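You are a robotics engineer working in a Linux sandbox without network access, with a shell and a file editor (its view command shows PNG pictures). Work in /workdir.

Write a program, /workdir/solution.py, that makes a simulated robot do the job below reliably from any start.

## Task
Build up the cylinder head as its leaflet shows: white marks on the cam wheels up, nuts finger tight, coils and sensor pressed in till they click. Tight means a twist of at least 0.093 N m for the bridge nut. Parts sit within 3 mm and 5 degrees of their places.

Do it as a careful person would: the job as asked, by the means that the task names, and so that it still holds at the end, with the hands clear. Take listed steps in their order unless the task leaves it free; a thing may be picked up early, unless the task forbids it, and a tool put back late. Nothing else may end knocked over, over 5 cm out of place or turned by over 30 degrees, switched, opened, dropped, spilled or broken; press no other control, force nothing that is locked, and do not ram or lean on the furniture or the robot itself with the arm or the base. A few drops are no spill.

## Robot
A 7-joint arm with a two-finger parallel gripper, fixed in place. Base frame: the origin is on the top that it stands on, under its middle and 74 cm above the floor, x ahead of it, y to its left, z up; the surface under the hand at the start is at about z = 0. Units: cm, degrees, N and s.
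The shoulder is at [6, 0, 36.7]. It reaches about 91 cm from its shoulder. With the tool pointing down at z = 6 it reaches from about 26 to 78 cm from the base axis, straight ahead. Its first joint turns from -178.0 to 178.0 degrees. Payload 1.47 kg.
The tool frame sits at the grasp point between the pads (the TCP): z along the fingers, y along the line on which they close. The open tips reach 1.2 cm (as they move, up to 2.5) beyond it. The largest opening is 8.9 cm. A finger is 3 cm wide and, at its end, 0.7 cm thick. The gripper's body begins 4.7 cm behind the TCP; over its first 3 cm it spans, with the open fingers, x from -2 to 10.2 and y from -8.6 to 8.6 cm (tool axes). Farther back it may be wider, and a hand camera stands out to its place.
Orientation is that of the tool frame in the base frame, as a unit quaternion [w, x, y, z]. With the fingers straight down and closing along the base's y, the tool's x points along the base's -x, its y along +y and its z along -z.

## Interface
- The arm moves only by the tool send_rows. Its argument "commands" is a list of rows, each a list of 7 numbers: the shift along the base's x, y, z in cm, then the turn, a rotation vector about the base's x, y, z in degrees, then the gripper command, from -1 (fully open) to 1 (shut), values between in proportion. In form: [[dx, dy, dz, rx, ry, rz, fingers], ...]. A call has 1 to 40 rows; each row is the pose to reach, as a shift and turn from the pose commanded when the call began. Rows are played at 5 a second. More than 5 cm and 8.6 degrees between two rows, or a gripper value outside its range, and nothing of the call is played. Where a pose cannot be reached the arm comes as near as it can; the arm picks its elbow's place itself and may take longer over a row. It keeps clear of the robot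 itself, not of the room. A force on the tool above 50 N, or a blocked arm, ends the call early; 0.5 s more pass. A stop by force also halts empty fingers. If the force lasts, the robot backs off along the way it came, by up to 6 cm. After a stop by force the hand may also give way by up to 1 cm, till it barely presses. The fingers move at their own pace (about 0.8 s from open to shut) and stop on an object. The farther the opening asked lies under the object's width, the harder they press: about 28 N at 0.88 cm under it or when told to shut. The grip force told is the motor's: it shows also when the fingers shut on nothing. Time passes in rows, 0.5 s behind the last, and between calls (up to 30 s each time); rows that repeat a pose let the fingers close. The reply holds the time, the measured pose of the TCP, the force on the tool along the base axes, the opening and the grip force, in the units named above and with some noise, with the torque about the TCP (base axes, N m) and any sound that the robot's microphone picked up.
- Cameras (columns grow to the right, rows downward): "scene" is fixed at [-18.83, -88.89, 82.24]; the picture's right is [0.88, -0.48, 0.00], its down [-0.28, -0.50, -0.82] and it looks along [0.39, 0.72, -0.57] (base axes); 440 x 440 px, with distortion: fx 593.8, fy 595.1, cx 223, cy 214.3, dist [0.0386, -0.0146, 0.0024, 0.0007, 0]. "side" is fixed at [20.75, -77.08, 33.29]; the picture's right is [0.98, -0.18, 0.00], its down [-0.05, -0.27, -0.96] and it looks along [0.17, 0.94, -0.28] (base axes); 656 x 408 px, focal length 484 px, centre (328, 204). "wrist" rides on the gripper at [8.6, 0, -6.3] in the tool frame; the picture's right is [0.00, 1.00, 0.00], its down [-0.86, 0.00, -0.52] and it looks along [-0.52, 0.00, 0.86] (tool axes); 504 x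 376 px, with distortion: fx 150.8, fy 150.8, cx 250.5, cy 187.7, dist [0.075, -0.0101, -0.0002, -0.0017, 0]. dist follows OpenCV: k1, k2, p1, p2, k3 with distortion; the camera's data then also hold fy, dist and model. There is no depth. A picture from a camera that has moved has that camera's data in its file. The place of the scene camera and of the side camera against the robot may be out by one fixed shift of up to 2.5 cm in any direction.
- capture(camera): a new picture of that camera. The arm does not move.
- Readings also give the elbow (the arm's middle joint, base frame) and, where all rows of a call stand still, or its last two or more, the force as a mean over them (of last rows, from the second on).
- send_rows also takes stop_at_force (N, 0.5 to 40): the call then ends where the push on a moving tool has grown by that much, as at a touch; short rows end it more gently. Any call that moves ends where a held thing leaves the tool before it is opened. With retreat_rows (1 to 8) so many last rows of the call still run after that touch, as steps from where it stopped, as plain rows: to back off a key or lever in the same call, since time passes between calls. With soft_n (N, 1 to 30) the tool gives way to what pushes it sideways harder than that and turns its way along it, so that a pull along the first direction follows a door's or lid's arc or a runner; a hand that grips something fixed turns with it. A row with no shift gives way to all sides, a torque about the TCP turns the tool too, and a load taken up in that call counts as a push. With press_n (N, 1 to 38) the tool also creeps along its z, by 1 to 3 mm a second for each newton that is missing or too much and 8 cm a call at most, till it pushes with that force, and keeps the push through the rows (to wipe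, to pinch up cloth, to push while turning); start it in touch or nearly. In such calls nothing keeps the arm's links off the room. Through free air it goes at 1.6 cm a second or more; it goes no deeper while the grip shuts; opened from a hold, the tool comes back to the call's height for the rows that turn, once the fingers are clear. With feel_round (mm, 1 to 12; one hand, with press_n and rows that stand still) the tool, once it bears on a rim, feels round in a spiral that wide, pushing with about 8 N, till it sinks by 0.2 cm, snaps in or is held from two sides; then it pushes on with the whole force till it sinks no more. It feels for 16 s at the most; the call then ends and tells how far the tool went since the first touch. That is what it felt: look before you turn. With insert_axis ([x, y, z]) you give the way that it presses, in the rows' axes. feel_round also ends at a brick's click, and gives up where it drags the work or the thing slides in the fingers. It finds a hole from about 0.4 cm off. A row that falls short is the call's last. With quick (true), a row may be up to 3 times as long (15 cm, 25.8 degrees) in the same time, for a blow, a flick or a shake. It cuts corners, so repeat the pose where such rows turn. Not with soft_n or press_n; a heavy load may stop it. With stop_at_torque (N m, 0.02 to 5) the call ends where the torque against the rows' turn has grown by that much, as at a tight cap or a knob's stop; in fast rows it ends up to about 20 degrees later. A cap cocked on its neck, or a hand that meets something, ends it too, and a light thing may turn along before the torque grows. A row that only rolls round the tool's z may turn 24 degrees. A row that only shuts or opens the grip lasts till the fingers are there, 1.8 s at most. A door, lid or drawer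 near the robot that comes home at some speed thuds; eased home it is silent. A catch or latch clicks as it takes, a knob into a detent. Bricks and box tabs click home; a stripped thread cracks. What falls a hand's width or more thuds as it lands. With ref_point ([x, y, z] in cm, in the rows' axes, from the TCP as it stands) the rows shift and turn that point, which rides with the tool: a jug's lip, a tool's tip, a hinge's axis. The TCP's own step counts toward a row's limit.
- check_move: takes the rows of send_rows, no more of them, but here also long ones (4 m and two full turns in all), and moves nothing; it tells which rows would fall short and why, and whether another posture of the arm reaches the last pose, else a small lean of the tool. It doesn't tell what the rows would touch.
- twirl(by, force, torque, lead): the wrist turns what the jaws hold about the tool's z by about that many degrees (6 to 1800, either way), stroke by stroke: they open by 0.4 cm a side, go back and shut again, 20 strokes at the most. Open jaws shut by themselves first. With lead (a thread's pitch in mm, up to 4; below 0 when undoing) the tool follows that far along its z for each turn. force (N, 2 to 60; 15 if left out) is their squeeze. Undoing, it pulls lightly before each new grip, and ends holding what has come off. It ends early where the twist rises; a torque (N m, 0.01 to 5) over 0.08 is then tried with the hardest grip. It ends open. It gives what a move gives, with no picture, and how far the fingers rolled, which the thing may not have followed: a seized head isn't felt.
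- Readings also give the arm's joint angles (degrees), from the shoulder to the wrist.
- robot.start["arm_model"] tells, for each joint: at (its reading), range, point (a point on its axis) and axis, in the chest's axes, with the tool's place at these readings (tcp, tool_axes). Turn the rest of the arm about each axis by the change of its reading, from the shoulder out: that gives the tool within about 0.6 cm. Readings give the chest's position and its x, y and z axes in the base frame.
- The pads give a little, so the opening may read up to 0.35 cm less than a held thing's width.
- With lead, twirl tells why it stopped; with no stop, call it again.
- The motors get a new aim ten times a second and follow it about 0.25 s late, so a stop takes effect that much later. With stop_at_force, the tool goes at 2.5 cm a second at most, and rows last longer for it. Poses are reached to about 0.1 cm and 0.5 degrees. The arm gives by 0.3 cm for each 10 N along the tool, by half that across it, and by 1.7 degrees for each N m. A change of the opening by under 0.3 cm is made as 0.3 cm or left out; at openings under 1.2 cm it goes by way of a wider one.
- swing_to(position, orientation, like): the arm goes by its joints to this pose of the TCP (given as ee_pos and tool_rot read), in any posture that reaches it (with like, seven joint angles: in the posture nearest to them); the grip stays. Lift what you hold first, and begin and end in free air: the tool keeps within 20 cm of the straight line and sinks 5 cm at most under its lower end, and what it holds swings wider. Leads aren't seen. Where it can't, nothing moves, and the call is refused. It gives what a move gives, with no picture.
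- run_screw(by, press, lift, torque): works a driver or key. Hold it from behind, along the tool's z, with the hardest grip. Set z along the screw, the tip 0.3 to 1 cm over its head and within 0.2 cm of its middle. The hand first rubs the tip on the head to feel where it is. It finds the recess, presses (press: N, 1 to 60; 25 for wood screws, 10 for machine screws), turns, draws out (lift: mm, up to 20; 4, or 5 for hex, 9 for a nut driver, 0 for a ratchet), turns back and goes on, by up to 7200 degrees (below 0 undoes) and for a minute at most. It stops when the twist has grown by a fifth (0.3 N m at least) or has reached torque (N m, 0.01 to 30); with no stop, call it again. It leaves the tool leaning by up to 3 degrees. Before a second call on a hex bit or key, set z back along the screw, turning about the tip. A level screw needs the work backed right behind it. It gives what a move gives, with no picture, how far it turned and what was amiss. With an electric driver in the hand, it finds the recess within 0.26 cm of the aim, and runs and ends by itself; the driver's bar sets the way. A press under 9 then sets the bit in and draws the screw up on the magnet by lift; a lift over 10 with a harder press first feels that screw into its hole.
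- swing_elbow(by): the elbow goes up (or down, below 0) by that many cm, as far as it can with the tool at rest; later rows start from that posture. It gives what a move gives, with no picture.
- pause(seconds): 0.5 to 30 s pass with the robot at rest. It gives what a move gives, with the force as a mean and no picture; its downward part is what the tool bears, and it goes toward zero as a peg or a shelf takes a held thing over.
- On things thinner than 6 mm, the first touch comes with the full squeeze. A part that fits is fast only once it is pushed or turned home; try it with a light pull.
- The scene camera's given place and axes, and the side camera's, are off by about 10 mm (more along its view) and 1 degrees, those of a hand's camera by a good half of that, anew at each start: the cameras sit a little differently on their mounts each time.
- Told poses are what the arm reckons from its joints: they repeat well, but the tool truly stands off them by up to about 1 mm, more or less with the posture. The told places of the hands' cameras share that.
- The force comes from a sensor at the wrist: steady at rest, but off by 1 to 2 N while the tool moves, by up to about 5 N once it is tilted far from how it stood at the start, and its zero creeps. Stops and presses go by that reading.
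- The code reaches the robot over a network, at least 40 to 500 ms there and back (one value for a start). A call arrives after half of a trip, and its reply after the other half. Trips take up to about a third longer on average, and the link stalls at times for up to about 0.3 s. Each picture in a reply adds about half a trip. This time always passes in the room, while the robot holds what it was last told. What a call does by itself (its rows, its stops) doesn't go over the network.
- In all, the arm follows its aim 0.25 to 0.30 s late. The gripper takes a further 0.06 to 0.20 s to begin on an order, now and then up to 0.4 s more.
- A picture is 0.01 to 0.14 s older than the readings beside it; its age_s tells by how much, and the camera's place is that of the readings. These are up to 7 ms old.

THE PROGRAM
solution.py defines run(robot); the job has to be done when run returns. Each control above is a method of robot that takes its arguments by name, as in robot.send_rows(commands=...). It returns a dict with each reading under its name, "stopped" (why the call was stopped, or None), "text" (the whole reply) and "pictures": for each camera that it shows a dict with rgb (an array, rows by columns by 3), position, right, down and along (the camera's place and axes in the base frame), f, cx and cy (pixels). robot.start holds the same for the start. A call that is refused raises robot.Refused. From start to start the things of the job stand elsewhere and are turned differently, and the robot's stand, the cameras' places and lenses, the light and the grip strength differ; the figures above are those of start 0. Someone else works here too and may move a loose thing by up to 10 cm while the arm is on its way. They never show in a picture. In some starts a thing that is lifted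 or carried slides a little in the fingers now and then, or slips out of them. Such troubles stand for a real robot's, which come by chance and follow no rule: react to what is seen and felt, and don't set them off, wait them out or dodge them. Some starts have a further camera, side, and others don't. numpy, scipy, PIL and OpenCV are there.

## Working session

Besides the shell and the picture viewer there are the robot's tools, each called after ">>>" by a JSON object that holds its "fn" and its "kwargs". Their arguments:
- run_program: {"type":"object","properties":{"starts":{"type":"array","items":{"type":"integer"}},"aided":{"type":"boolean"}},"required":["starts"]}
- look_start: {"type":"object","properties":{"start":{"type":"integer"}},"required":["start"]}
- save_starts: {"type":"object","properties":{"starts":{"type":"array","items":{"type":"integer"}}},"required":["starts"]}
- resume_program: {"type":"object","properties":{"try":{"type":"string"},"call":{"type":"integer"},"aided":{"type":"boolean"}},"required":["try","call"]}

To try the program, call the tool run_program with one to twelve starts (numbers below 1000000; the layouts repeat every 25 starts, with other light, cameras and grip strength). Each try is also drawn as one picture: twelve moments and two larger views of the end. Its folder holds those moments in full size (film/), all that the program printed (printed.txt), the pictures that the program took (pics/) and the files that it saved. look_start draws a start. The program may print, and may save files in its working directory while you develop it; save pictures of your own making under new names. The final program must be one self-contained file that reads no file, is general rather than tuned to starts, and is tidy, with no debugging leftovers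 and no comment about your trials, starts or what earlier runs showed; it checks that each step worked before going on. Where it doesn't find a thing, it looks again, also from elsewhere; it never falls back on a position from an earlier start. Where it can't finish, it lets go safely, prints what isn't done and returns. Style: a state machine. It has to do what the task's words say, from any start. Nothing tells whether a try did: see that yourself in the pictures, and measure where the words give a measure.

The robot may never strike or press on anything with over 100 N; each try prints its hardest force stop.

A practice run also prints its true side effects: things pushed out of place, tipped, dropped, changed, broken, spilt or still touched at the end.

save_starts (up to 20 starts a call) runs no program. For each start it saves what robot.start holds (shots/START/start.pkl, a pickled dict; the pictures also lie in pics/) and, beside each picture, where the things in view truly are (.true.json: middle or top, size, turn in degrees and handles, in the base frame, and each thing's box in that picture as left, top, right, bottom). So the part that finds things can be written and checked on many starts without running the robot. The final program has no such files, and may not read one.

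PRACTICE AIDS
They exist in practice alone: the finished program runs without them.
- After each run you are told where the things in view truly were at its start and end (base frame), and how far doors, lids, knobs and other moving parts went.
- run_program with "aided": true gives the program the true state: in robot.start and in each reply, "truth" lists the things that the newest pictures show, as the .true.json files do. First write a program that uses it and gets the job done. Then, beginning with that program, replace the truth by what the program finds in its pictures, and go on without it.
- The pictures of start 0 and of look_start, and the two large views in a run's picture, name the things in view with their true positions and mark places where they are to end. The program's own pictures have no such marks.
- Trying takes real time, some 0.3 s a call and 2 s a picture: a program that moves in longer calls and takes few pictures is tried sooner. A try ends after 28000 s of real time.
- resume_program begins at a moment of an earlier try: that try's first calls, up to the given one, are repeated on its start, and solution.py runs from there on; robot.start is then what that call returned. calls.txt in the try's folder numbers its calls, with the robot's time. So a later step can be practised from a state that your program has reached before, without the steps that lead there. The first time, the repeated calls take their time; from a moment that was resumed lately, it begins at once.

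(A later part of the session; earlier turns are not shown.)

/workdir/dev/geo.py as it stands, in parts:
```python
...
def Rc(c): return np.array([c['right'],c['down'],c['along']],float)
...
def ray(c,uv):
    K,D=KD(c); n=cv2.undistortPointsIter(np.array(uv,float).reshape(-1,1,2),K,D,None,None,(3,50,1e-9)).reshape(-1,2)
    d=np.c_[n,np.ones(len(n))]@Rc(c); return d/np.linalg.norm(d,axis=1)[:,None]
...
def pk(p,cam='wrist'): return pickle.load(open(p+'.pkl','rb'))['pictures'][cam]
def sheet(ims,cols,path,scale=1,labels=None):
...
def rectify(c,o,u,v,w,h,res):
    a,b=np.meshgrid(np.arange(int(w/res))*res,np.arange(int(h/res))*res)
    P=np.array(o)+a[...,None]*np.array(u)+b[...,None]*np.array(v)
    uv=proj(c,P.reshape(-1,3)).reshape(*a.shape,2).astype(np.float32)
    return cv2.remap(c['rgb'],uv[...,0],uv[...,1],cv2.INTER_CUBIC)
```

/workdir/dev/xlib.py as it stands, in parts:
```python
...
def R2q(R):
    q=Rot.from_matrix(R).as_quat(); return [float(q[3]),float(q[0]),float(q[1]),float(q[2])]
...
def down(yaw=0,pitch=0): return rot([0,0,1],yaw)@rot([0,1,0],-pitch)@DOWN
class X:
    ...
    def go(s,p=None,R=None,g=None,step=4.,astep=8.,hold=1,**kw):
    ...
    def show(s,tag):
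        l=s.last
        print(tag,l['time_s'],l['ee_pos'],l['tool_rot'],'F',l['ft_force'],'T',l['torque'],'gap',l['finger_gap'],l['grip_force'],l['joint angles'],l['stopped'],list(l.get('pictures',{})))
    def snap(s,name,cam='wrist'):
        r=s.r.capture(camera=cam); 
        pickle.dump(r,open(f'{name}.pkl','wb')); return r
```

```bash
cd /workdir; cat >> dev/xlib.py <<'E'
class Kin:
    def __init__(s,start):
        m=start['arm_model']; C=np.array(start['chest axes'],float); o=np.array(start['chest position'],float)
        s.at=np.array(m['at']); s.P=np.array(m['point'])@C+o; s.A=np.array(m['axis'])@C; s.A/=np.linalg.norm(s.A,axis=1)[:,None]
        s.tcp=np.array(m['tcp'])@C+o; s.T=(np.array(m['tool_axes'])@C).T; s.lim=np.array(m['range'])
    def fk(s,q):
        q=np.atleast_2d(q); n=len(q); R=np.tile(np.eye(3),(n,1,1)); t=np.zeros((n,3)); Ps=[];As=[]
        for j in range(7):
            Ps.append(R@s.P[j]+t); As.append(R@s.A[j])
            Rj=Rot.from_rotvec(np.radians(q[:,j]-s.at[j])[:,None]*s.A[j]).as_matrix()
            R=R@Rj; t=Ps[-1]-R@s.P[j]
        return R@s.tcp+t,R@s.T,np.stack(Ps,1),np.stack(As,1)
    def ik(s,p,R,q0,it=80):
        q=np.array(q0,float)[None]; pref=q.copy()
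        for i in range(it):
            a,B,P,A=s.fk(q)
            e=np.r_[(p-a[0])/20,Rot.from_matrix(R@B[0].T).as_rotvec()]
            J=np.r_[np.cross(A[0],a[0]-P[0]).T/20,A[0].T]
            Ji=J.T@np.linalg.inv(J@J.T+1e-3*np.eye(6))
            dq=Ji@e
            if i<it-20: dq+=(np.eye(7)-Ji@J)@(-0.2*np.radians(q[0])*np.array([0,0,1,0,0.3,0,0]))
            dq*=min(1,0.3/np.abs(dq).max()); q=np.clip(q+np.degrees(dq),s.lim[:,0]+3,s.lim[:,1]-3)
        return q[0],np.linalg.norm(e)
def swing(x,K,p,R,q7=None):
    p=np.array(p,float); az=np.degrees(np.arctan2(p[1],p[0]-6)); best=None
    for s7 in ([-120,0,120] if q7 is None else [q7]):
        for s5,s6 in ((0,60),(60,20),(-60,20)):
            q,e=K.ik(p,R,[az,10,0,110,s5,s6,s7])
            c=e*1e4+abs(q[2])+0.3*abs(q[4])+0.1*abs(q[6]-x.last['joint angles'][6])
            if best is None or c<best[0]: best=(c,q)
    q=best[1]
    try:
        x.last=x.r.swing_to(position=[float(v) for v in p],orientation=R2q(R),like=[float(v) for v in q]); x.show(f'swing {np.round(q,1)}')
    except x.r.Refused as e: print('REFUSED',p,e)
E
cat > dev/e2.py <<'E'
import time
def run(robot):
    x=X(robot); K=Kin(robot.start); t0=time.time()
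    for i,(yaw,g) in enumerate([(180,-1),(180,1),(90,-1),(90,0),(90,0.5),(90,1)]):
        swing(x,K,[28,-45,18],down(yaw-10)); x.go(g=g,hold=4); x.snap(f'grip{i}','side'); x.snap(f'gripw{i}')
    print('t',time.time()-t0)
    for g in [-1,-0.5,0,0.3,0.6,0.8,1]:
        x.go([36,-36,5],g=g,hold=4); x.go([36,-36,3]); x.go([36,-36,0],step=0.15,stop_at_force=2)
        x.last=robot.pause(seconds=0.5); x.show('touch')
    print('t',time.time()-t0)
    x.go([36,-36,30],g=-1)
    k=0
    for yaw,pitch,p in [(180,0,[24,18,22]),(180,20,[22,18,18]),(180,-15,[28,18,19]),(135,0,[28,15,19]),(90,0,[28,22,19]),(90,-25,[28,14,19]),(45,0,[31,22,19]),(-45,0,[31,16,19]),(-90,0,[28,15,19]),(-90,-25,[28,22,19]),(-135,0,[26,16,19]),(90,20,[28,2,19]),(-90,20,[28,36,19]),(180,0,[24,8,16]),(180,0,[24,28,16])]:
        swing(x,K,p,down(yaw,pitch)); x.last=robot.pause(seconds=0.5); x.snap(f'head{k}'); pickle.dump(x.last,open(f'headr{k}.pkl','wb')); k+=1
    print('t',time.time()-t0)
    k=0
    for yaw,pitch,p in [(180,0,[28,57,14]),(180,0,[27,66,12]),(90,0,[31,60,14]),(90,30,[31,40,18]),(180,0,[14,44,12]),(90,0,[16,44,12]),(90,0,[42,-20,18]),(180,0,[40,-26,9]),(90,0,[43,-28,9]),(180,0,[40,-12,12]),(180,0,[24,-14,12])]:
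        x.go(x.p*[1,1,0]+[0,0,max(20,x.p[2])]);swing(x,K,[p[0],p[1],max(20,p[2])],down(yaw,pitch)); x.go(p); x.snap(f'part{k}'); pickle.dump(x.last,open(f'partr{k}.pkl','wb')); k+=1
    print('t',time.time()-t0)
E
cat dev/xlib.py dev/e2.py > solution.py
```

```text
(no output)
```

>>> {"fn": "run_program", "kwargs": {"starts": [0]}}

```text
start 0: the program ran to its end; ended at 201 s after 142 calls; force stops 0; side effects: none; picture: runs/004_start0/film.png
truly, at the start (base frame, cm): cylinder head middle [28.0, 18.3, 6.3], turned -90.0 degrees; bucket tappet middle [42.9, 1.4, 1.3], turned 63.0 degrees; bucket tappet middle [27.8, -31.1, 1.3], turned 45.0 degrees; bucket tappet middle [21.5, -22.0, 2.3], turned 42.0 degrees; bucket tappet middle [34.5, -15.9, 1.3], turned -17.0 degrees; bucket tappet middle [33.8, -4.0, 1.3], turned -166.0 degrees; bucket tappet middle [29.0, 1.7, 1.3], turned 43.0 degrees; bucket tappet middle [22.1, -32.4, 1.3], turned -42.0 degrees; bucket tappet middle [56.7, -5.3, 1.3], turned 19.0 degrees; inlet camshaft middle [30.6, 57.1, 4.0], turned -81.0 degrees; exhaust camshaft middle [39.6, 58.6, 4.0], turned -81.0 degrees; bearing bridge middle [16.1, 50.4, 1.1], turned 133.0 degrees; bearing bridge middle [15.5, 38.2, 1.1], turned -67.0 degrees; bridge nut middle [44.3, 19.4, 0.7], turned -124.0 degrees; bridge nut middle [50.5, -16.6, 0.7], turned -129.0 degrees; bridge nut middle [51.7, -6.0, 0.7], turned -33.0 degrees
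truly, at the end (base frame, cm): cylinder head middle [28.0, 18.3, 6.3], turned -90.0 degrees; bucket tappet middle [42.9, 1.4, 1.3], turned 63.0 degrees; bucket tappet middle [27.8, -31.1, 1.3], turned 45.0 degrees; bucket tappet middle [21.5, -22.0, 2.3], turned 42.0 degrees; bucket tappet middle [34.5, -15.9, 1.3], turned -17.0 degrees; bucket tappet middle [33.8, -4.0, 1.3], turned -166.0 degrees; bucket tappet middle [29.0, 1.7, 1.3], turned 43.0 degrees; bucket tappet middle [22.1, -32.4, 1.3], turned -42.0 degrees; bucket tappet middle [56.7, -5.3, 1.3], turned 19.0 degrees; inlet camshaft middle [30.6, 57.1, 4.0], turned -81.0 degrees; bearing bridge middle [16.1, 50.4, 1.1], turned 133.0 degrees; bearing bridge middle [15.5, 38.2, 1.1], turned -67.0 degrees; bridge nut middle [50.5, -16.6, 0.7], turned -129.0 degrees; bridge nut middle [51.7, -6.0, 0.7], turned -33.0 degrees; bridge nut middle [14.6, -24.0, 0.7], turned -171.0 degrees; ignition coil middle [56.5, -15.6, 6.8], turned 88.0 degrees
2, 20.03] [-0.001, 0.708, -0.707, -0.001] F [0.6, -0.1, 0.2] T [0.02, 0.09, 0.02] gap 8.88 0.0 [-14.3, 0.7, -14.8, 139.2, 0.4, 40.1, 60.4] None []
go 177.3 [41.98, -20.01, 17.93] [0.0, 0.708, -0.707, -0.001] F [0.4, -0.3, 0.3] T [0.07, 0.06, 0.01] gap 8.88 0.0 [-14.3, 3.7, -14.7, 140.1, 1.6, 36.5, 59.6] None []
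go 178.8 [42.04, -20.0, 20.09] [-0.001, 0.708, -0.707, -0.001] F [0.5, -0.3, -0.2] T [0.06, 0.08, 0.01] gap 8.88 0.1 [-14.2, 0.8, -14.8, 139.1, 0.4, 40.2, 60.5] None []
swing [-37.4   3.4   0.  135.9   0.   40.7 -37.4] 181.8 [40.03, -26.04, 20.04] [0.0, 1.0, 0.0, -0.001] F [0.7, 0.0, 0.1] T [0.02, 0.11, 0.0] gap 8.88 0.0 [-34.8, 3.6, -2.6, 135.7, 0.1, 40.9, -37.5] None []
go 183.4 [39.92, -25.94, 8.91] [-0.001, 1.0, -0.001, -0.002] F [0.7, -0.1, 0.0] T [0.03, 0.1, 0.01] gap 8.88 0.0 [-37.7, 20.2, 0.2, 137.5, -0.5, 22.5, -37.0] None []
go 185.3 [39.93, -25.94, 20.02] [0.0, 1.0, -0.001, -0.002] F [0.3, 0.0, -0.1] T [0.0, 0.06, 0.01] gap 8.88 0.1 [-37.4, 3.4, 0.0, 135.9, -0.1, 40.8, -37.2] None []
swing [-37.1   9.4   0.  128.2   0.   42.4  52.9] 188.2 [42.97, -27.98, 20.01] [0.001, -0.706, 0.708, 0.001] F [0.6, -0.1, 0.0] T [0.03, 0.08, 0.02] gap 8.88 0.1 [-36.9, 9.4, -0.2, 128.1, 0.2, 42.5, 52.9] None []
go 189.8 [42.97, -28.05, 8.96] [0.001, -0.706, 0.708, 0.001] F [0.8, -0.2, 0.0] T [0.04, 0.12, 0.01] gap 8.88 0.0 [-36.3, 24.7, -0.8, 129.6, 1.0, 25.9, 52.2] None []
go 191.7 [43.01, -28.0, 20.05] [0.001, -0.706, 0.708, 0.001] F [0.7, 0.0, -0.1] T [0.0, 0.12, 0.02] gap 8.88 0.0 [-35.2, 9.4, -1.9, 128.1, 0.6, 42.6, 52.6] None []
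swing [-19.4  -8.5   0.  149.5   0.   39.  -19.4] 194.2 [39.98, -11.97, 19.98] [-0.001, 1.0, 0.002, 0.001] F [0.5, -0.2, -0.3] T [0.04, 0.09, 0.01] gap 8.88 0.0 [-18.2, -8.4, -1.3, 149.6, -0.1, 38.9, -19.6] None []
go 195.6 [40.01, -12.04, 12.0] [-0.002, 1.0, 0.0, 0.001] F [0.6, -0.2, 0.1] T [0.03, 0.1, 0.02] gap 8.88 0.1 [-17.9, 5.8, -1.5, 151.7, 0.9, 22.6, -20.3] None []
go 197.3 [40.02, -12.01, 20.03] [-0.001, 1.0, 0.0, 0.001] F [0.8, -0.3, 0.3] T [0.05, 0.12, 0.02] gap 8.88 0.1 [-17.8, -8.5, -1.8, 149.5, -0.1, 38.9, -19.5] None []
swing [-37.9 -40.9  -0.  173.7  -0.   47.2 -37.9] 199.2 [23.97, -14.05, 19.97] [-0.002, 1.0, 0.0, 0.002] F [0.5, -0.1, 0.0] T [0.02, 0.07, 0.02] gap 8.88 0.0 [-37.1, -40.7, -1.4, 173.7, -0.9, 47.0, -37.5] None []
go 200.6 [23.97, -13.97, 12.03] [-0.002, 1.0, 0.0, 0.001] F [0.7, -0.7, 0.0] T [0.11, 0.11, 0.01] gap 8.88 0.0 [-36.5, -17.6, -2.0, 177.5, -1.2, 20.1, -37.3] None []
t 98.69279456138611
```

```bash
cd /workdir; ls runs; cut -c1-250 runs/004*/printed.txt | grep -v "^go" | sed 's/T \[[^]]*\]//'
```

```text
003_start0
004_start0
swing [-64.   17.6   0.  120.6   0.   41.9 -54. ] 4.4 [28.03, -45.01, 18.06] [-0.001, 0.996, -0.087, -0.002] F [0.0, 0.2, 0.1]  gap 8.88 0.0 [-63.2, 17.7, -0.7, 120.2, 0.2, 42.3, -54.1] None []
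swing [-64.   17.6   0.  120.6   0.   41.9 -54. ] 8.8 [28.03, -45.01, 18.05] [-0.001, 0.996, -0.087, -0.002] F [0.0, 0.2, 0.2]  gap 8.88 0.1 [-63.2, 17.7, -0.7, 120.2, 0.2, 42.3, -54.1] None []
swing [-64.   17.6  -0.  120.6   0.   41.9  36. ] 14.9 [27.99, -44.99, 17.99] [0.002, -0.642, 0.767, -0.001] F [0.0, -0.2, 0.1]  gap 0.0 22.7 [-59.6, 17.7, -4.6, 120.6, 2.4, 41.8, 34.4] None []
swing [-64.   17.6  -0.  120.6   0.   41.9  36. ] 19.2 [27.99, -44.99, 17.98] [0.002, -0.642, 0.767, -0.001] F [0.0, -0.1, 0.1]  gap 8.88 0.1 [-59.6, 17.7, -4.6, 120.6, 2.4, 41.8, 34.4] None []
swing [-64.   17.6  -0.  120.6   0.   41.9  36. ] 23.5 [27.99, -44.99, 17.98] [0.002, -0.642, 0.767, -0.001] F [0.1, -0.2, 0.1]  gap 4.48 0.0 [-59.6, 17.7, -4.6, 120.6, 2.4, 41.8, 34.4] None []
swing [-64.   17.6  -0.  120.6   0.   41.9  36. ] 27.9 [27.99, -44.99, 17.97] [0.002, -0.642, 0.767, -0.001] F [-0.1, -0.2, 0.2]  gap 2.19 0.1 [-59.6, 17.7, -4.6, 120.6, 2.4, 41.8, 34.4] None []
t 17.368813276290894
touch 39.3 [36.02, -36.03, 1.23] [0.0, -0.642, 0.767, -0.001] F [0.1, -0.1, 0.6]  gap 8.83 0.1 [-49.6, 37.9, -0.5, 125.7, 1.0, 16.3, 49.2] None []
touch 46.3 [36.04, -36.02, 1.96] [0.0, -0.642, 0.767, -0.001] F [0.1, -0.2, 0.6]  gap 6.67 0.1 [-49.2, 36.7, -0.8, 126.1, 1.6, 17.1, 48.8] None []
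touch 52.5 [36.01, -35.97, 2.38] [0.0, -0.642, 0.767, -0.001] F [0.2, -0.3, 0.3]  gap 4.48 0.0 [-48.8, 36.0, -1.1, 126.4, 2.1, 17.6, 48.4] None []
touch 58.6 [36.0, -36.0, 2.48] [0.0, -0.642, 0.767, -0.001] F [0.0, -0.2, 0.3]  gap 3.08 0.1 [-48.5, 35.8, -1.4, 126.4, 2.6, 17.7, 48.1] None []
touch 64.7 [36.0, -36.03, 2.53] [0.0, -0.642, 0.767, -0.001] F [0.1, 0.0, 0.3]  gap 1.76 0.0 [-48.2, 35.7, -1.6, 126.4, 3.1, 17.8, 47.7] None []
touch 70.8 [36.07, -36.04, 2.5] [0.0, -0.642, 0.767, -0.001] F [0.4, -0.2, 0.4]  gap 0.92 0.1 [-47.9, 35.8, -1.9, 126.3, 3.5, 17.8, 47.4] None []
touch 76.9 [36.07, -36.0, 2.45] [0.0, -0.642, 0.767, -0.001] F [0.2, -0.4, 0.4]  gap 0.0 20.6 [-47.6, 35.9, -2.1, 126.4, 4.0, 17.7, 47.1] None []
t 36.33502411842346
swing [ 45.  -36.1   0.  167.3   0.   48.7  45. ] 82.2 [24.0, 17.98, 21.99] [0.0, 1.0, 0.002, 0.002] F [0.3, -0.3, 0.1]  gap 8.88 0.0 [43.8, -36.2, 1.5, 167.5, 1.0, 48.5, 44.1] None []
swing [ 40.1 -17.1  -1.5 160.2  14.8  53.7  28.1] 85.3 [22.01, 18.0, 17.99] [-0.001, 0.985, -0.002, -0.174] F [0.1, -0.5, -0.2]  gap 8.88 0.1 [39.2, -17.1, -0.7, 160.2, 15.2, 53.6, 27.9] None []
swing [ 39.1 -30.4   5.1 173.5 -17.3  26.9  58.6] 88.6 [27.99, 18.04, 19.03] [0.002, 0.991, 0.001, 0.131] F [0.4, 0.5, 0.4]  gap 8.88 0.0 [38.1, -30.3, 6.8, 173.4, -16.0, 26.9, 57.8] None []
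swing [ 34.3 -27.4  -0.  167.7  -0.   39.7  79.3] 91.7 [27.98, 15.01, 19.02] [-0.001, 0.923, -0.384, -0.001] F [0.0, 0.0, 0.0]  gap 8.88 0.1 [32.5, -27.5, 2.1, 167.8, 1.9, 39.5, 78.1] None []
swing [ 45.  -16.7   0.  159.4   0.   37.3 135. ] 95.5 [28.04, 22.0, 18.98] [0.002, -0.707, 0.707, -0.001] F [0.5, -0.5, 0.4]  gap 8.88 0.0 [42.7, -16.7, 2.5, 159.7, 1.1, 36.9, 134.2] None []
swing [ 44.2 -12.6   1.4 154.7 -20.1  57.9 149.3] 98.6 [27.99, 13.98, 19.01] [0.152, 0.692, -0.69, 0.15] F [-0.1, -0.1, 0.0]  gap 8.88 0.0 [45.2, -12.7, 0.2, 154.8, -20.2, 57.8, 149.0] None []
swing [ 31.6 -12.4  10.2 155.3   3.6  37.  172. ] 101.9 [31.02, 22.06, 19.03] [-0.002, -0.382, 0.924, -0.001] F [0.2, -0.3, 0.3]  gap 8.88 0.1 [29.8, -12.2, 12.1, 155.0, 4.1, 37.2, 173.4] None []
swing [  32.6  -19.9    0.   162.1    0.    37.8 -102.4] 109.9 [30.95, 15.99, 19.02] [0.0, 0.383, 0.924, 0.001] F [0.4, -0.3, 0.2]  gap 8.88 0.0 [34.5, -20.1, -2.0, 162.3, -1.0, 37.6, -101.7] None []
swing [ 34.3 -27.3  -0.  167.7  -0.   39.6 -55.7] 113.5 [27.99, 14.98, 19.02] [0.002, 0.706, 0.708, 0.002] F [0.2, -0.2, -0.2]  gap 8.88 0.0 [34.1, -27.5, 0.3, 168.0, -0.1, 39.4, -55.7] None []
swing [ 48.1 -24.   -9.4 170.2  42.7  23.  -89.2] 117.0 [27.91, 21.97, 18.98] [-0.152, 0.691, 0.69, 0.154] F [0.4, -0.4, -0.4]  gap 8.88 0.1 [47.9, -24.1, -8.9, 170.4, 43.2, 22.8, -89.2] None []
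swing [ 38.7 -30.1  -0.  169.5  -0.   40.6  -6.3] 121.2 [26.01, 15.98, 19.04] [0.0, 0.924, 0.383, 0.001] F [0.1, 0.1, 0.0]  gap 8.88 0.1 [38.0, -30.2, 0.8, 169.6, 0.6, 40.5, -6.7] None []
swing [ -6.9 -37.1  -4.9 174.2  22.4  48.9  63.6] 125.4 [27.96, 2.0, 19.05] [0.123, -0.696, 0.697, 0.124] F [0.2, -0.2, -0.1]  gap 8.88 0.2 [-6.9, -37.1, -5.0, 174.2, 22.4, 48.9, 63.6] None []
swing [ 63.7  15.4  -0.7 120.   -9.8  63.  -21.2] 129.8 [27.94, 36.03, 19.02] [0.124, 0.696, 0.696, -0.123] F [0.2, -0.1, 0.3]  gap 8.88 0.0 [64.0, 15.4, -1.0, 120.0, -9.9, 63.0, -21.1] None []
REFUSED [24.  8. 16.] it found no way there; nothing moved
swing [ 57.3  -6.8   0.  156.6   0.   30.2  57.3] 136.0 [23.96, 28.0, 16.0] [0.0, 1.0, -0.002, 0.002] F [0.4, -0.3, 0.1]  gap 8.88 0.0 [60.7, -6.8, -3.4, 156.7, -1.1, 30.0, 58.4] None []
t 68.26653027534485
swing [68.9 34.5  0.  90.2 -0.  55.3 68.9] 141.2 [27.98, 57.02, 19.97] [0.001, 1.0, 0.0, 0.001] F [0.4, -0.1, -0.2]  gap 8.88 0.1 [67.5, 34.7, 1.7, 90.0, -1.4, 55.4, 69.8] None []
swing [72.3 54.4  0.  56.2  0.  69.4 72.4] 146.2 [26.99, 66.03, 20.02] [0.001, 1.0, 0.0, 0.001] F [0.5, -0.3, 0.1]  gap 8.88 0.0 [71.1, 54.5, 2.4, 55.9, -2.2, 69.6, 73.3] None []
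swing [ 67.4  42.7  -0.   76.5   0.   60.8 157.4] 152.6 [30.97, 60.0, 20.02] [0.001, -0.707, 0.708, 0.0] F [0.3, -0.1, -0.1]  gap 8.88 0.0 [68.5, 42.6, -1.6, 76.8, 1.1, 60.5, 156.9] None []
swing [ 56.2   3.9   1.7 142.2  63.5  17.1  89. ] 158.3 [31.02, 39.94, 19.94] [0.184, -0.682, 0.684, 0.182] F [0.4, -0.1, -0.3]  gap 8.88 0.0 [53.6, 4.0, 4.5, 142.3, 63.5, 16.7, 89.1] None []
swing [ 79.7   6.6  -0.  131.8   0.   41.6  79.7] 163.3 [13.96, 44.01, 19.99] [0.0, 1.0, 0.0, 0.0] F [0.6, -0.1, 0.0]  gap 8.88 0.1 [78.1, 6.7, 1.7, 131.8, -0.3, 41.5, 79.9] None []
swing [ 77.2   7.3   0.  130.9   0.   41.8 167.2] 169.3 [16.01, 44.01, 20.01] [0.0, -0.707, 0.707, 0.001] F [0.2, -0.3, -0.2]  gap 8.88 0.0 [82.1, 7.3, -5.0, 131.0, 1.1, 41.7, 166.3] None []
swing [-29.1   0.7   0.  139.3   0.   40.1  60.9] 176.1 [41.95, -20.02, 20.03] [-0.001, 0.708, -0.707, -0.001] F [0.6, -0.1, 0.2]  gap 8.88 0.0 [-14.3, 0.7, -14.8, 139.2, 0.4, 40.1, 60.4] None []
swing [-37.4   3.4   0.  135.9   0.   40.7 -37.4] 181.8 [40.03, -26.04, 20.04] [0.0, 1.0, 0.0, -0.001] F [0.7, 0.0, 0.1]  gap 8.88 0.0 [-34.8, 3.6, -2.6, 135.7, 0.1, 40.9, -37.5] None []
swing [-37.1   9.4   0.  128.2   0.   42.4  52.9] 188.2 [42.97, -27.98, 20.01] [0.001, -0.706, 0.708, 0.001] F [0.6, -0.1, 0.0]  gap 8.88 0.1 [-36.9, 9.4, -0.2, 128.1, 0.2, 42.5, 52.9] None []
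swing [-19.4  -8.5   0.  149.5   0.   39.  -19.4] 194.2 [39.98, -11.97, 19.98] [-0.001, 1.0, 0.002, 0.001] F [0.5, -0.2, -0.3]  gap 8.88 0.0 [-18.2, -8.4, -1.3, 149.6, -0.1, 38.9, -19.6] None []
swing [-37.9 -40.9  -0.  173.7  -0.   47.2 -37.9] 199.2 [23.97, -14.05, 19.97] [-0.002, 1.0, 0.0, 0.002] F [0.5, -0.1, 0.0]  gap 8.88 0.0 [-37.1, -40.7, -1.4, 173.7, -0.9, 47.0, -37.5] None []
t 98.69279456138611
```

```bash
cd /workdir; python3 - <<'E'
import sys; sys.path.insert(0,'/workdir/dev')
from geo import *
ims=[]
for k in [0,2,4,5]:
    c=pk(f'runs/004_start0/grip{k}','side')
    ims.append(c['rgb'][:330,150:560])
sheet(ims,4,'v/a.png',1.2)
E
```

```text
(no output)
```

View /workdir/v/a.png

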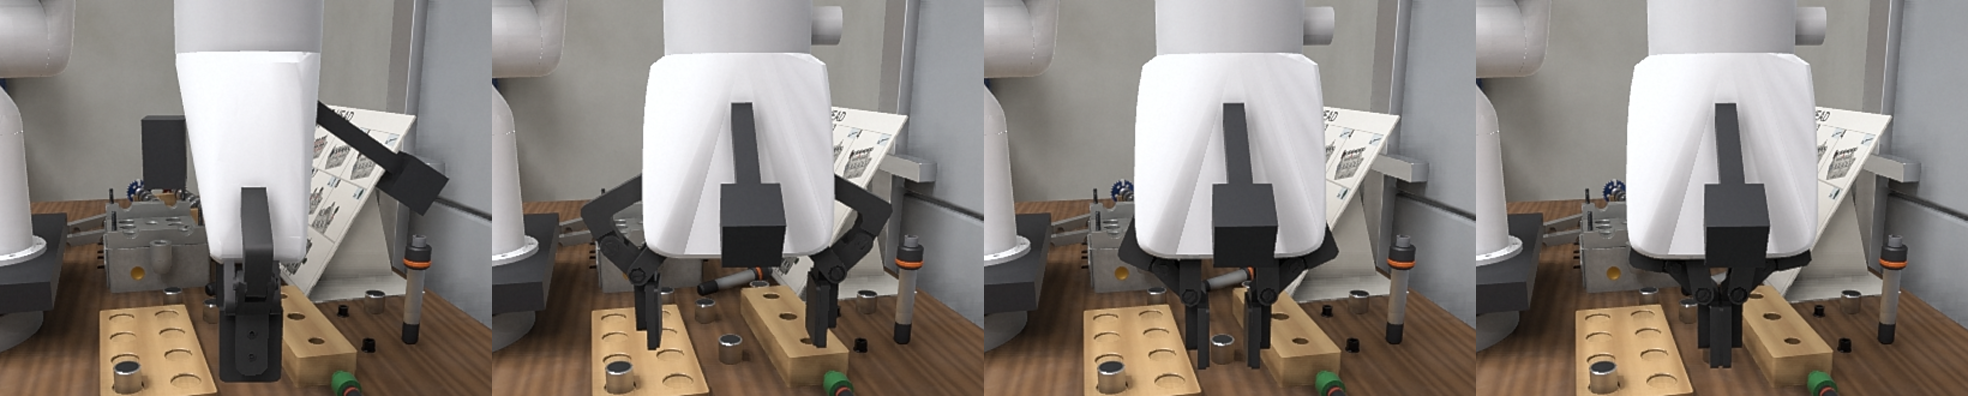

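```bash
cd /workdir; cat >> dev/geo.py <<'E'
def grid(im,x0,y0,res,step=1,lab=2,sx=1,sy=1):
    im=im.copy();ov=im.copy();h,w=im.shape[:2]
    for k in range(-200,200):
        u=int(round((k*step-x0)*sx/res)); v=int(round((k*step-y0)*sy/res))
        if 0<=u<w: cv2.line(ov,(u,0),(u,h),(0,255,255) if k%lab==0 else (0,160,160),1)
        if 0<=v<h: cv2.line(ov,(0,v),(w,v),(0,255,255) if k%lab==0 else (0,160,160),1)
    im=cv2.addWeighted(im,0.75,ov,0.25,0)
    for k in range(-200,200,lab):
        u=int(round((k*step-x0)*sx/res)); v=int(round((k*step-y0)*sy/res))
        if 0<=u<w: cv2.putText(im,f'{k*step:g}',(u-5,10),0,0.38,(255,0,0),1)
        if 0<=v<h: cv2.putText(im,f'{k*step:g}',(0,v+4),0,0.38,(255,0,0),1)
    return im
E
python3 - <<'E'
import sys; sys.path.insert(0,'/workdir/dev')
from geo import *
from xlib import down
ims=[]
for k,yaw,ax in [(0,170,0),(2,80,1),(4,80,1),(5,80,1)]:
    c=pk(f'runs/004_start0/grip{k}','side'); R=down(yaw); p=np.array([28,-45,18.])
    u=R[:,ax]; v=R[:,2]
    x0,w=(-8,20) if k==0 else (-10,20)
    im=rectify(c,p+u*x0-v*20,u,v,w,25,0.04); im=(255*(im/255.)**0.6).astype(np.uint8)
    ims.append(grid(im,x0,-20,0.04))
sheet(ims,4,'v/a.png',1)
E
```

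```text
(no output)
```

View /workdir/v/a.png

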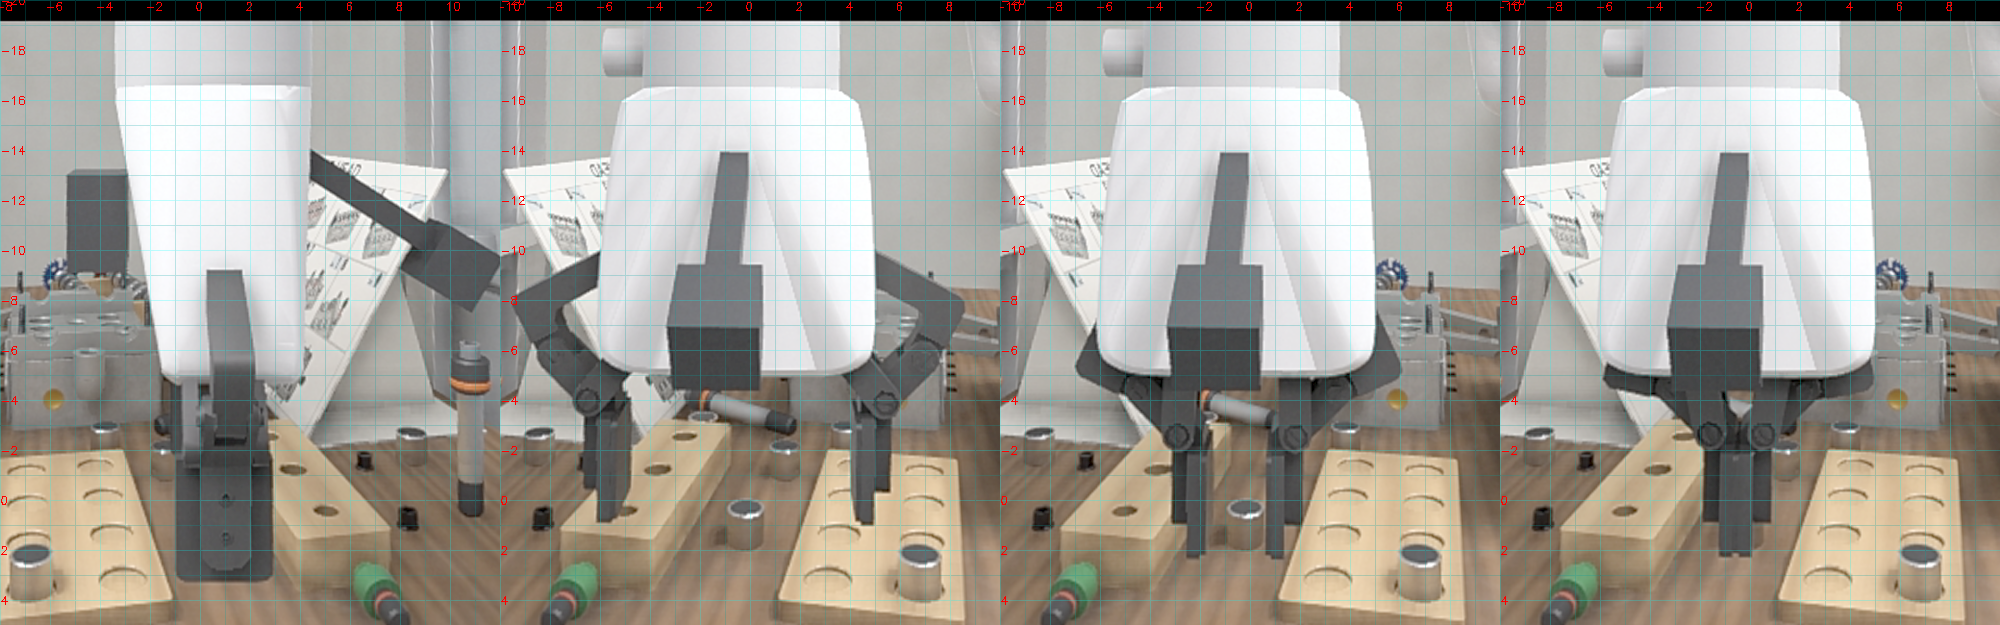

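```bash
cd /workdir; cat > dev/ba.py <<'E'
from geo import *
from scipy.optimize import least_squares
import itertools
def fix(c,x):
    c=dict(c); R=Rc(c); u,_,vt=np.linalg.svd(R); R=u@vt
    c['position']=c['position']+R.T@x[:3]; R=Rot.from_rotvec(np.radians(x[3:6])).as_matrix().T@R
    c['right'],c['down'],c['along']=R; return c
def handmask():
    m=np.full((376,504),255,np.uint8)
    cv2.fillPoly(m,[np.array([[160,212],[200,212],[200,300],[190,330],[310,330],[300,300],[300,212],[340,212],[400,280],[504,345],[504,376],[0,376],[0,345],[105,280]])],0); return m
def calib(cs):
    sift=cv2.SIFT_create(contrastThreshold=0.015); F=[]
    for c in cs:
        g=cv2.cvtColor(c['rgb'],cv2.COLOR_RGB2GRAY); k,d=sift.detectAndCompute(g,handmask()); F.append((np.array([p.pt for p in k])-0.25,d))
    M=[]
    for i,j in itertools.combinations(range(len(cs)),2):
        if np.linalg.norm(cs[i]['position']-cs[j]['position'])<3: continue
        m=cv2.BFMatcher().knnMatch(F[i][1],F[j][1],k=2); m=[a for a,b in m if a.distance<0.7*b.distance]
        if len(m)>3: M.append((i,j,F[i][0][[a.queryIdx for a in m]],F[j][0][[a.trainIdx for a in m]]))
    def res(x):
        C=[fix(c,x) for c in cs]; out=[]
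        for i,j,a,b in M:
            da,db=ray(C[i],a),ray(C[j],b); t=C[j]['position']-C[i]['position']; t/=np.linalg.norm(t)
            e=np.cross(da,db)@t; n=np.sqrt(np.sum(np.cross(da,t)**2,1)+np.sum(np.cross(db,t)**2,1)); out.append(150*e/n)
        return np.concatenate(out)
    x=np.zeros(6)
    for s in (3,1,0.4): x=least_squares(res,x,loss='cauchy',f_scale=s,diff_step=None,x_scale=1.0).x
    r=res(x); print(len(r),np.median(abs(r)),np.median(abs(res(x*0))),x); return x
E
python3 - <<'E'
import sys; sys.path.insert(0,'/workdir/dev')
from ba import *
cs=[pk(f'runs/004_start0/head{k}') for k in range(15) if k!=13]+[pk(f'runs/004_start0/part{k}') for k in range(11)]
x=calib(cs); x2=calib(cs[::2]);x3=calib(cs[1::2]); np.save('dev/x0.npy',x)
C=[fix(c,x) for c in cs]
# head top
for z in np.arange(6.5,8.6,0.1):
    ims=[cv2.cvtColor(rectify(c,[22,12,z],[0,1,0],[1,0,0],14,12,0.05),cv2.COLOR_RGB2GRAY).astype(np.float32) for c in C[:5]]
    ims=[cv2.Laplacian(cv2.GaussianBlur(i,(0,0),1.5),-1) for i in ims]
    print(round(z,1),round(float(np.mean(np.mean(ims,0)**2)),3),end='; ')
E
```

```text
5672 11.882763776586206 12.06902892385269 [ 0.00564014 -0.05777956 -0.12607891 -0.87775254 -0.18187567 -0.08239771]
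1385 9.955430346274142 9.973609860493402 [ 0.01308013  0.00299422 -0.23350314 -0.89176503 -0.21886472 -0.04458447]
1149 21.34174167076267 21.279177377274262 [-0.00657841 -0.09542605 -0.09097886 -0.88350454 -0.16910606 -0.05822619]
6.5 2.836; 6.6 3.264; 6.7 3.689; 6.8 4.032; 6.9 4.196; 7.0 4.119; 7.1 3.815; 7.2 3.351; 7.3 2.845; 7.4 2.4; 7.5 2.081; 7.6 1.893; 7.7 1.806; 7.8 1.768; 7.9 1.74; 8.0 1.712; 8.1 1.68; 8.2 1.648; 8.3 1.627; 8.4 1.606; 8.5 1.575; 
```

```bash
cd /workdir; python3 - <<'E'
import sys; sys.path.insert(0,'/workdir/dev')
from ba import *
x=np.load('dev/x0.npy')
cs=[fix(pk(f'runs/004_start0/head{k}'),x) for k in range(15) if k!=13]
ims=[]
# head frame: X toward the boss (-y base), Y = +x base ; origin guess
o=np.array([28,20,0.]);X=np.array([0,-1,0.]);Y=np.array([1,0,0.])
for z in (6.95,9.5):
    A=[]
    for c in cs[:10]:
        im=rectify(c,o-13*X+10.5*Y+[0,0,z],X,-Y,29,21,0.03).astype(np.float32)
        d=dict(c); d['rgb']=np.dstack([handmask()]*3); m=rectify(d,o-13*X+10.5*Y+[0,0,z],X,-Y,29,21,0.03)
        im[m<250]=np.nan; A.append(im)
    im=np.nan_to_num(np.nanmedian(A,0)).astype(np.uint8)
    ims.append(grid(im,-13,10.5,0.03,sy=-1))
sheet(ims,2,'v/a.png',1)
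E
```

```text
(no output)
```

View /workdir/v/a.png

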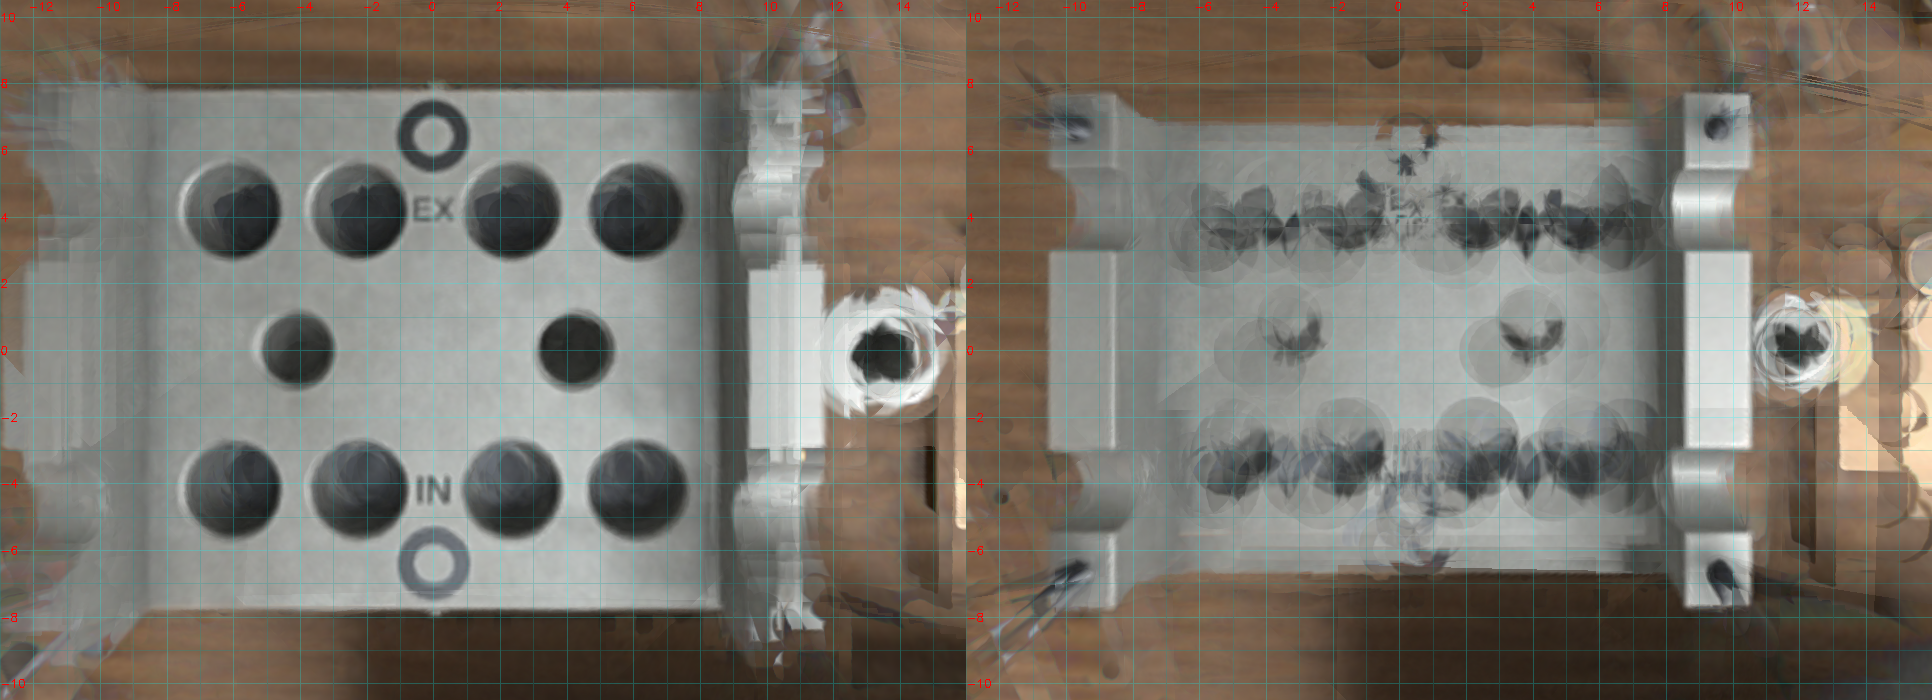

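```bash
cd /workdir; python3 - <<'E'
import json,glob,numpy as np
A=[]
for i in range(40):
    for f in glob.glob(f'shots/{i}/pics/*.true.json'):
        for t in json.load(open(f))['things']:
            x,y,_=t['centre'];A.append((np.degrees(np.arctan2(y,x-6)),np.hypot(x-6,y),i%25,t['name']))
A=sorted(set(A));print(A[:3],A[-3:]);A.sort(key=lambda a:a[1]);print([(round(a[1]),a[2],a[3]) for a in A[:12]],[(round(a[1]),a[2],a[3]) for a in A[-22:]])
E
cat > dev/e3.py <<'E'
def run(robot):
    x=X(robot); K=Kin(robot.start)
    x.go([*x.p[:2],max(36,x.p[2])])
    out=[]
    for az in (-75,-45,-15,15,45,75):
        a=np.radians(az); p=[6+43*np.cos(a),43*np.sin(a),34]
        swing(x,K,p,down(az-90),q7=-90); out.append(robot.capture(camera='wrist')['pictures']['wrist'])
    pickle.dump(out,open('survey.pkl','wb'))
E
cat dev/xlib.py dev/e3.py > solution.py
```

```text
[(np.float64(-119.2830246012653), np.float64(29.235936790190255), 22, 'bucket tappet'), (np.float64(-96.24460328018542), np.float64(33.096374423794515), 22, 'bucket tappet'), (np.float64(-90.35042853265412), np.float64(32.70061161507534), 23, 'bucket tappet')] [(np.float64(94.38271434801105), np.float64(27.48035662068453), 24, 'bearing bridge'), (np.float64(95.88781428439881), np.float64(32.169706246716025), 16, 'bearing bridge'), (np.float64(96.18399546007862), np.float64(44.55928634976103), 3, 'bearing bridge')]
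[(9, 21, 'bridge nut'), (10, 12, 'bucket tappet'), (13, 9, 'bucket tappet'), (15, 6, 'bucket tappet'), (16, 12, 'bucket tappet'), (16, 24, 'bucket tappet'), (16, 13, 'bearing bridge'), (16, 23, 'bucket tappet'), (17, 14, 'bucket tappet'), (17, 2, 'bearing bridge'), (18, 19, 'bucket tappet'), (18, 23, 'bridge nut')] [(69, 13, 'bucket tappet'), (70, 13, 'bridge nut'), (71, 22, 'exhaust camshaft'), (72, 19, 'inlet camshaft'), (72, 14, 'exhaust camshaft'), (73, 9, 'exhaust camshaft'), (73, 10, 'bearing bridge'), (74, 5, 'bearing bridge'), (74, 20, 'exhaust camshaft'), (75, 13, 'bucket tappet'), (75, 12, 'inlet camshaft'), (75, 4, 'exhaust camshaft'), (75, 21, 'exhaust camshaft'), (76, 10, 'inlet camshaft'), (76, 12, 'exhaust camshaft'), (77, 12, 'bearing bridge'), (77, 19, 'exhaust camshaft'), (77, 5, 'exhaust camshaft'), (78, 24, 'exhaust camshaft'), (79, 2, 'bridge nut'), (79, 2, 'bucket tappet'), (81, 10, 'exhaust camshaft')]
```

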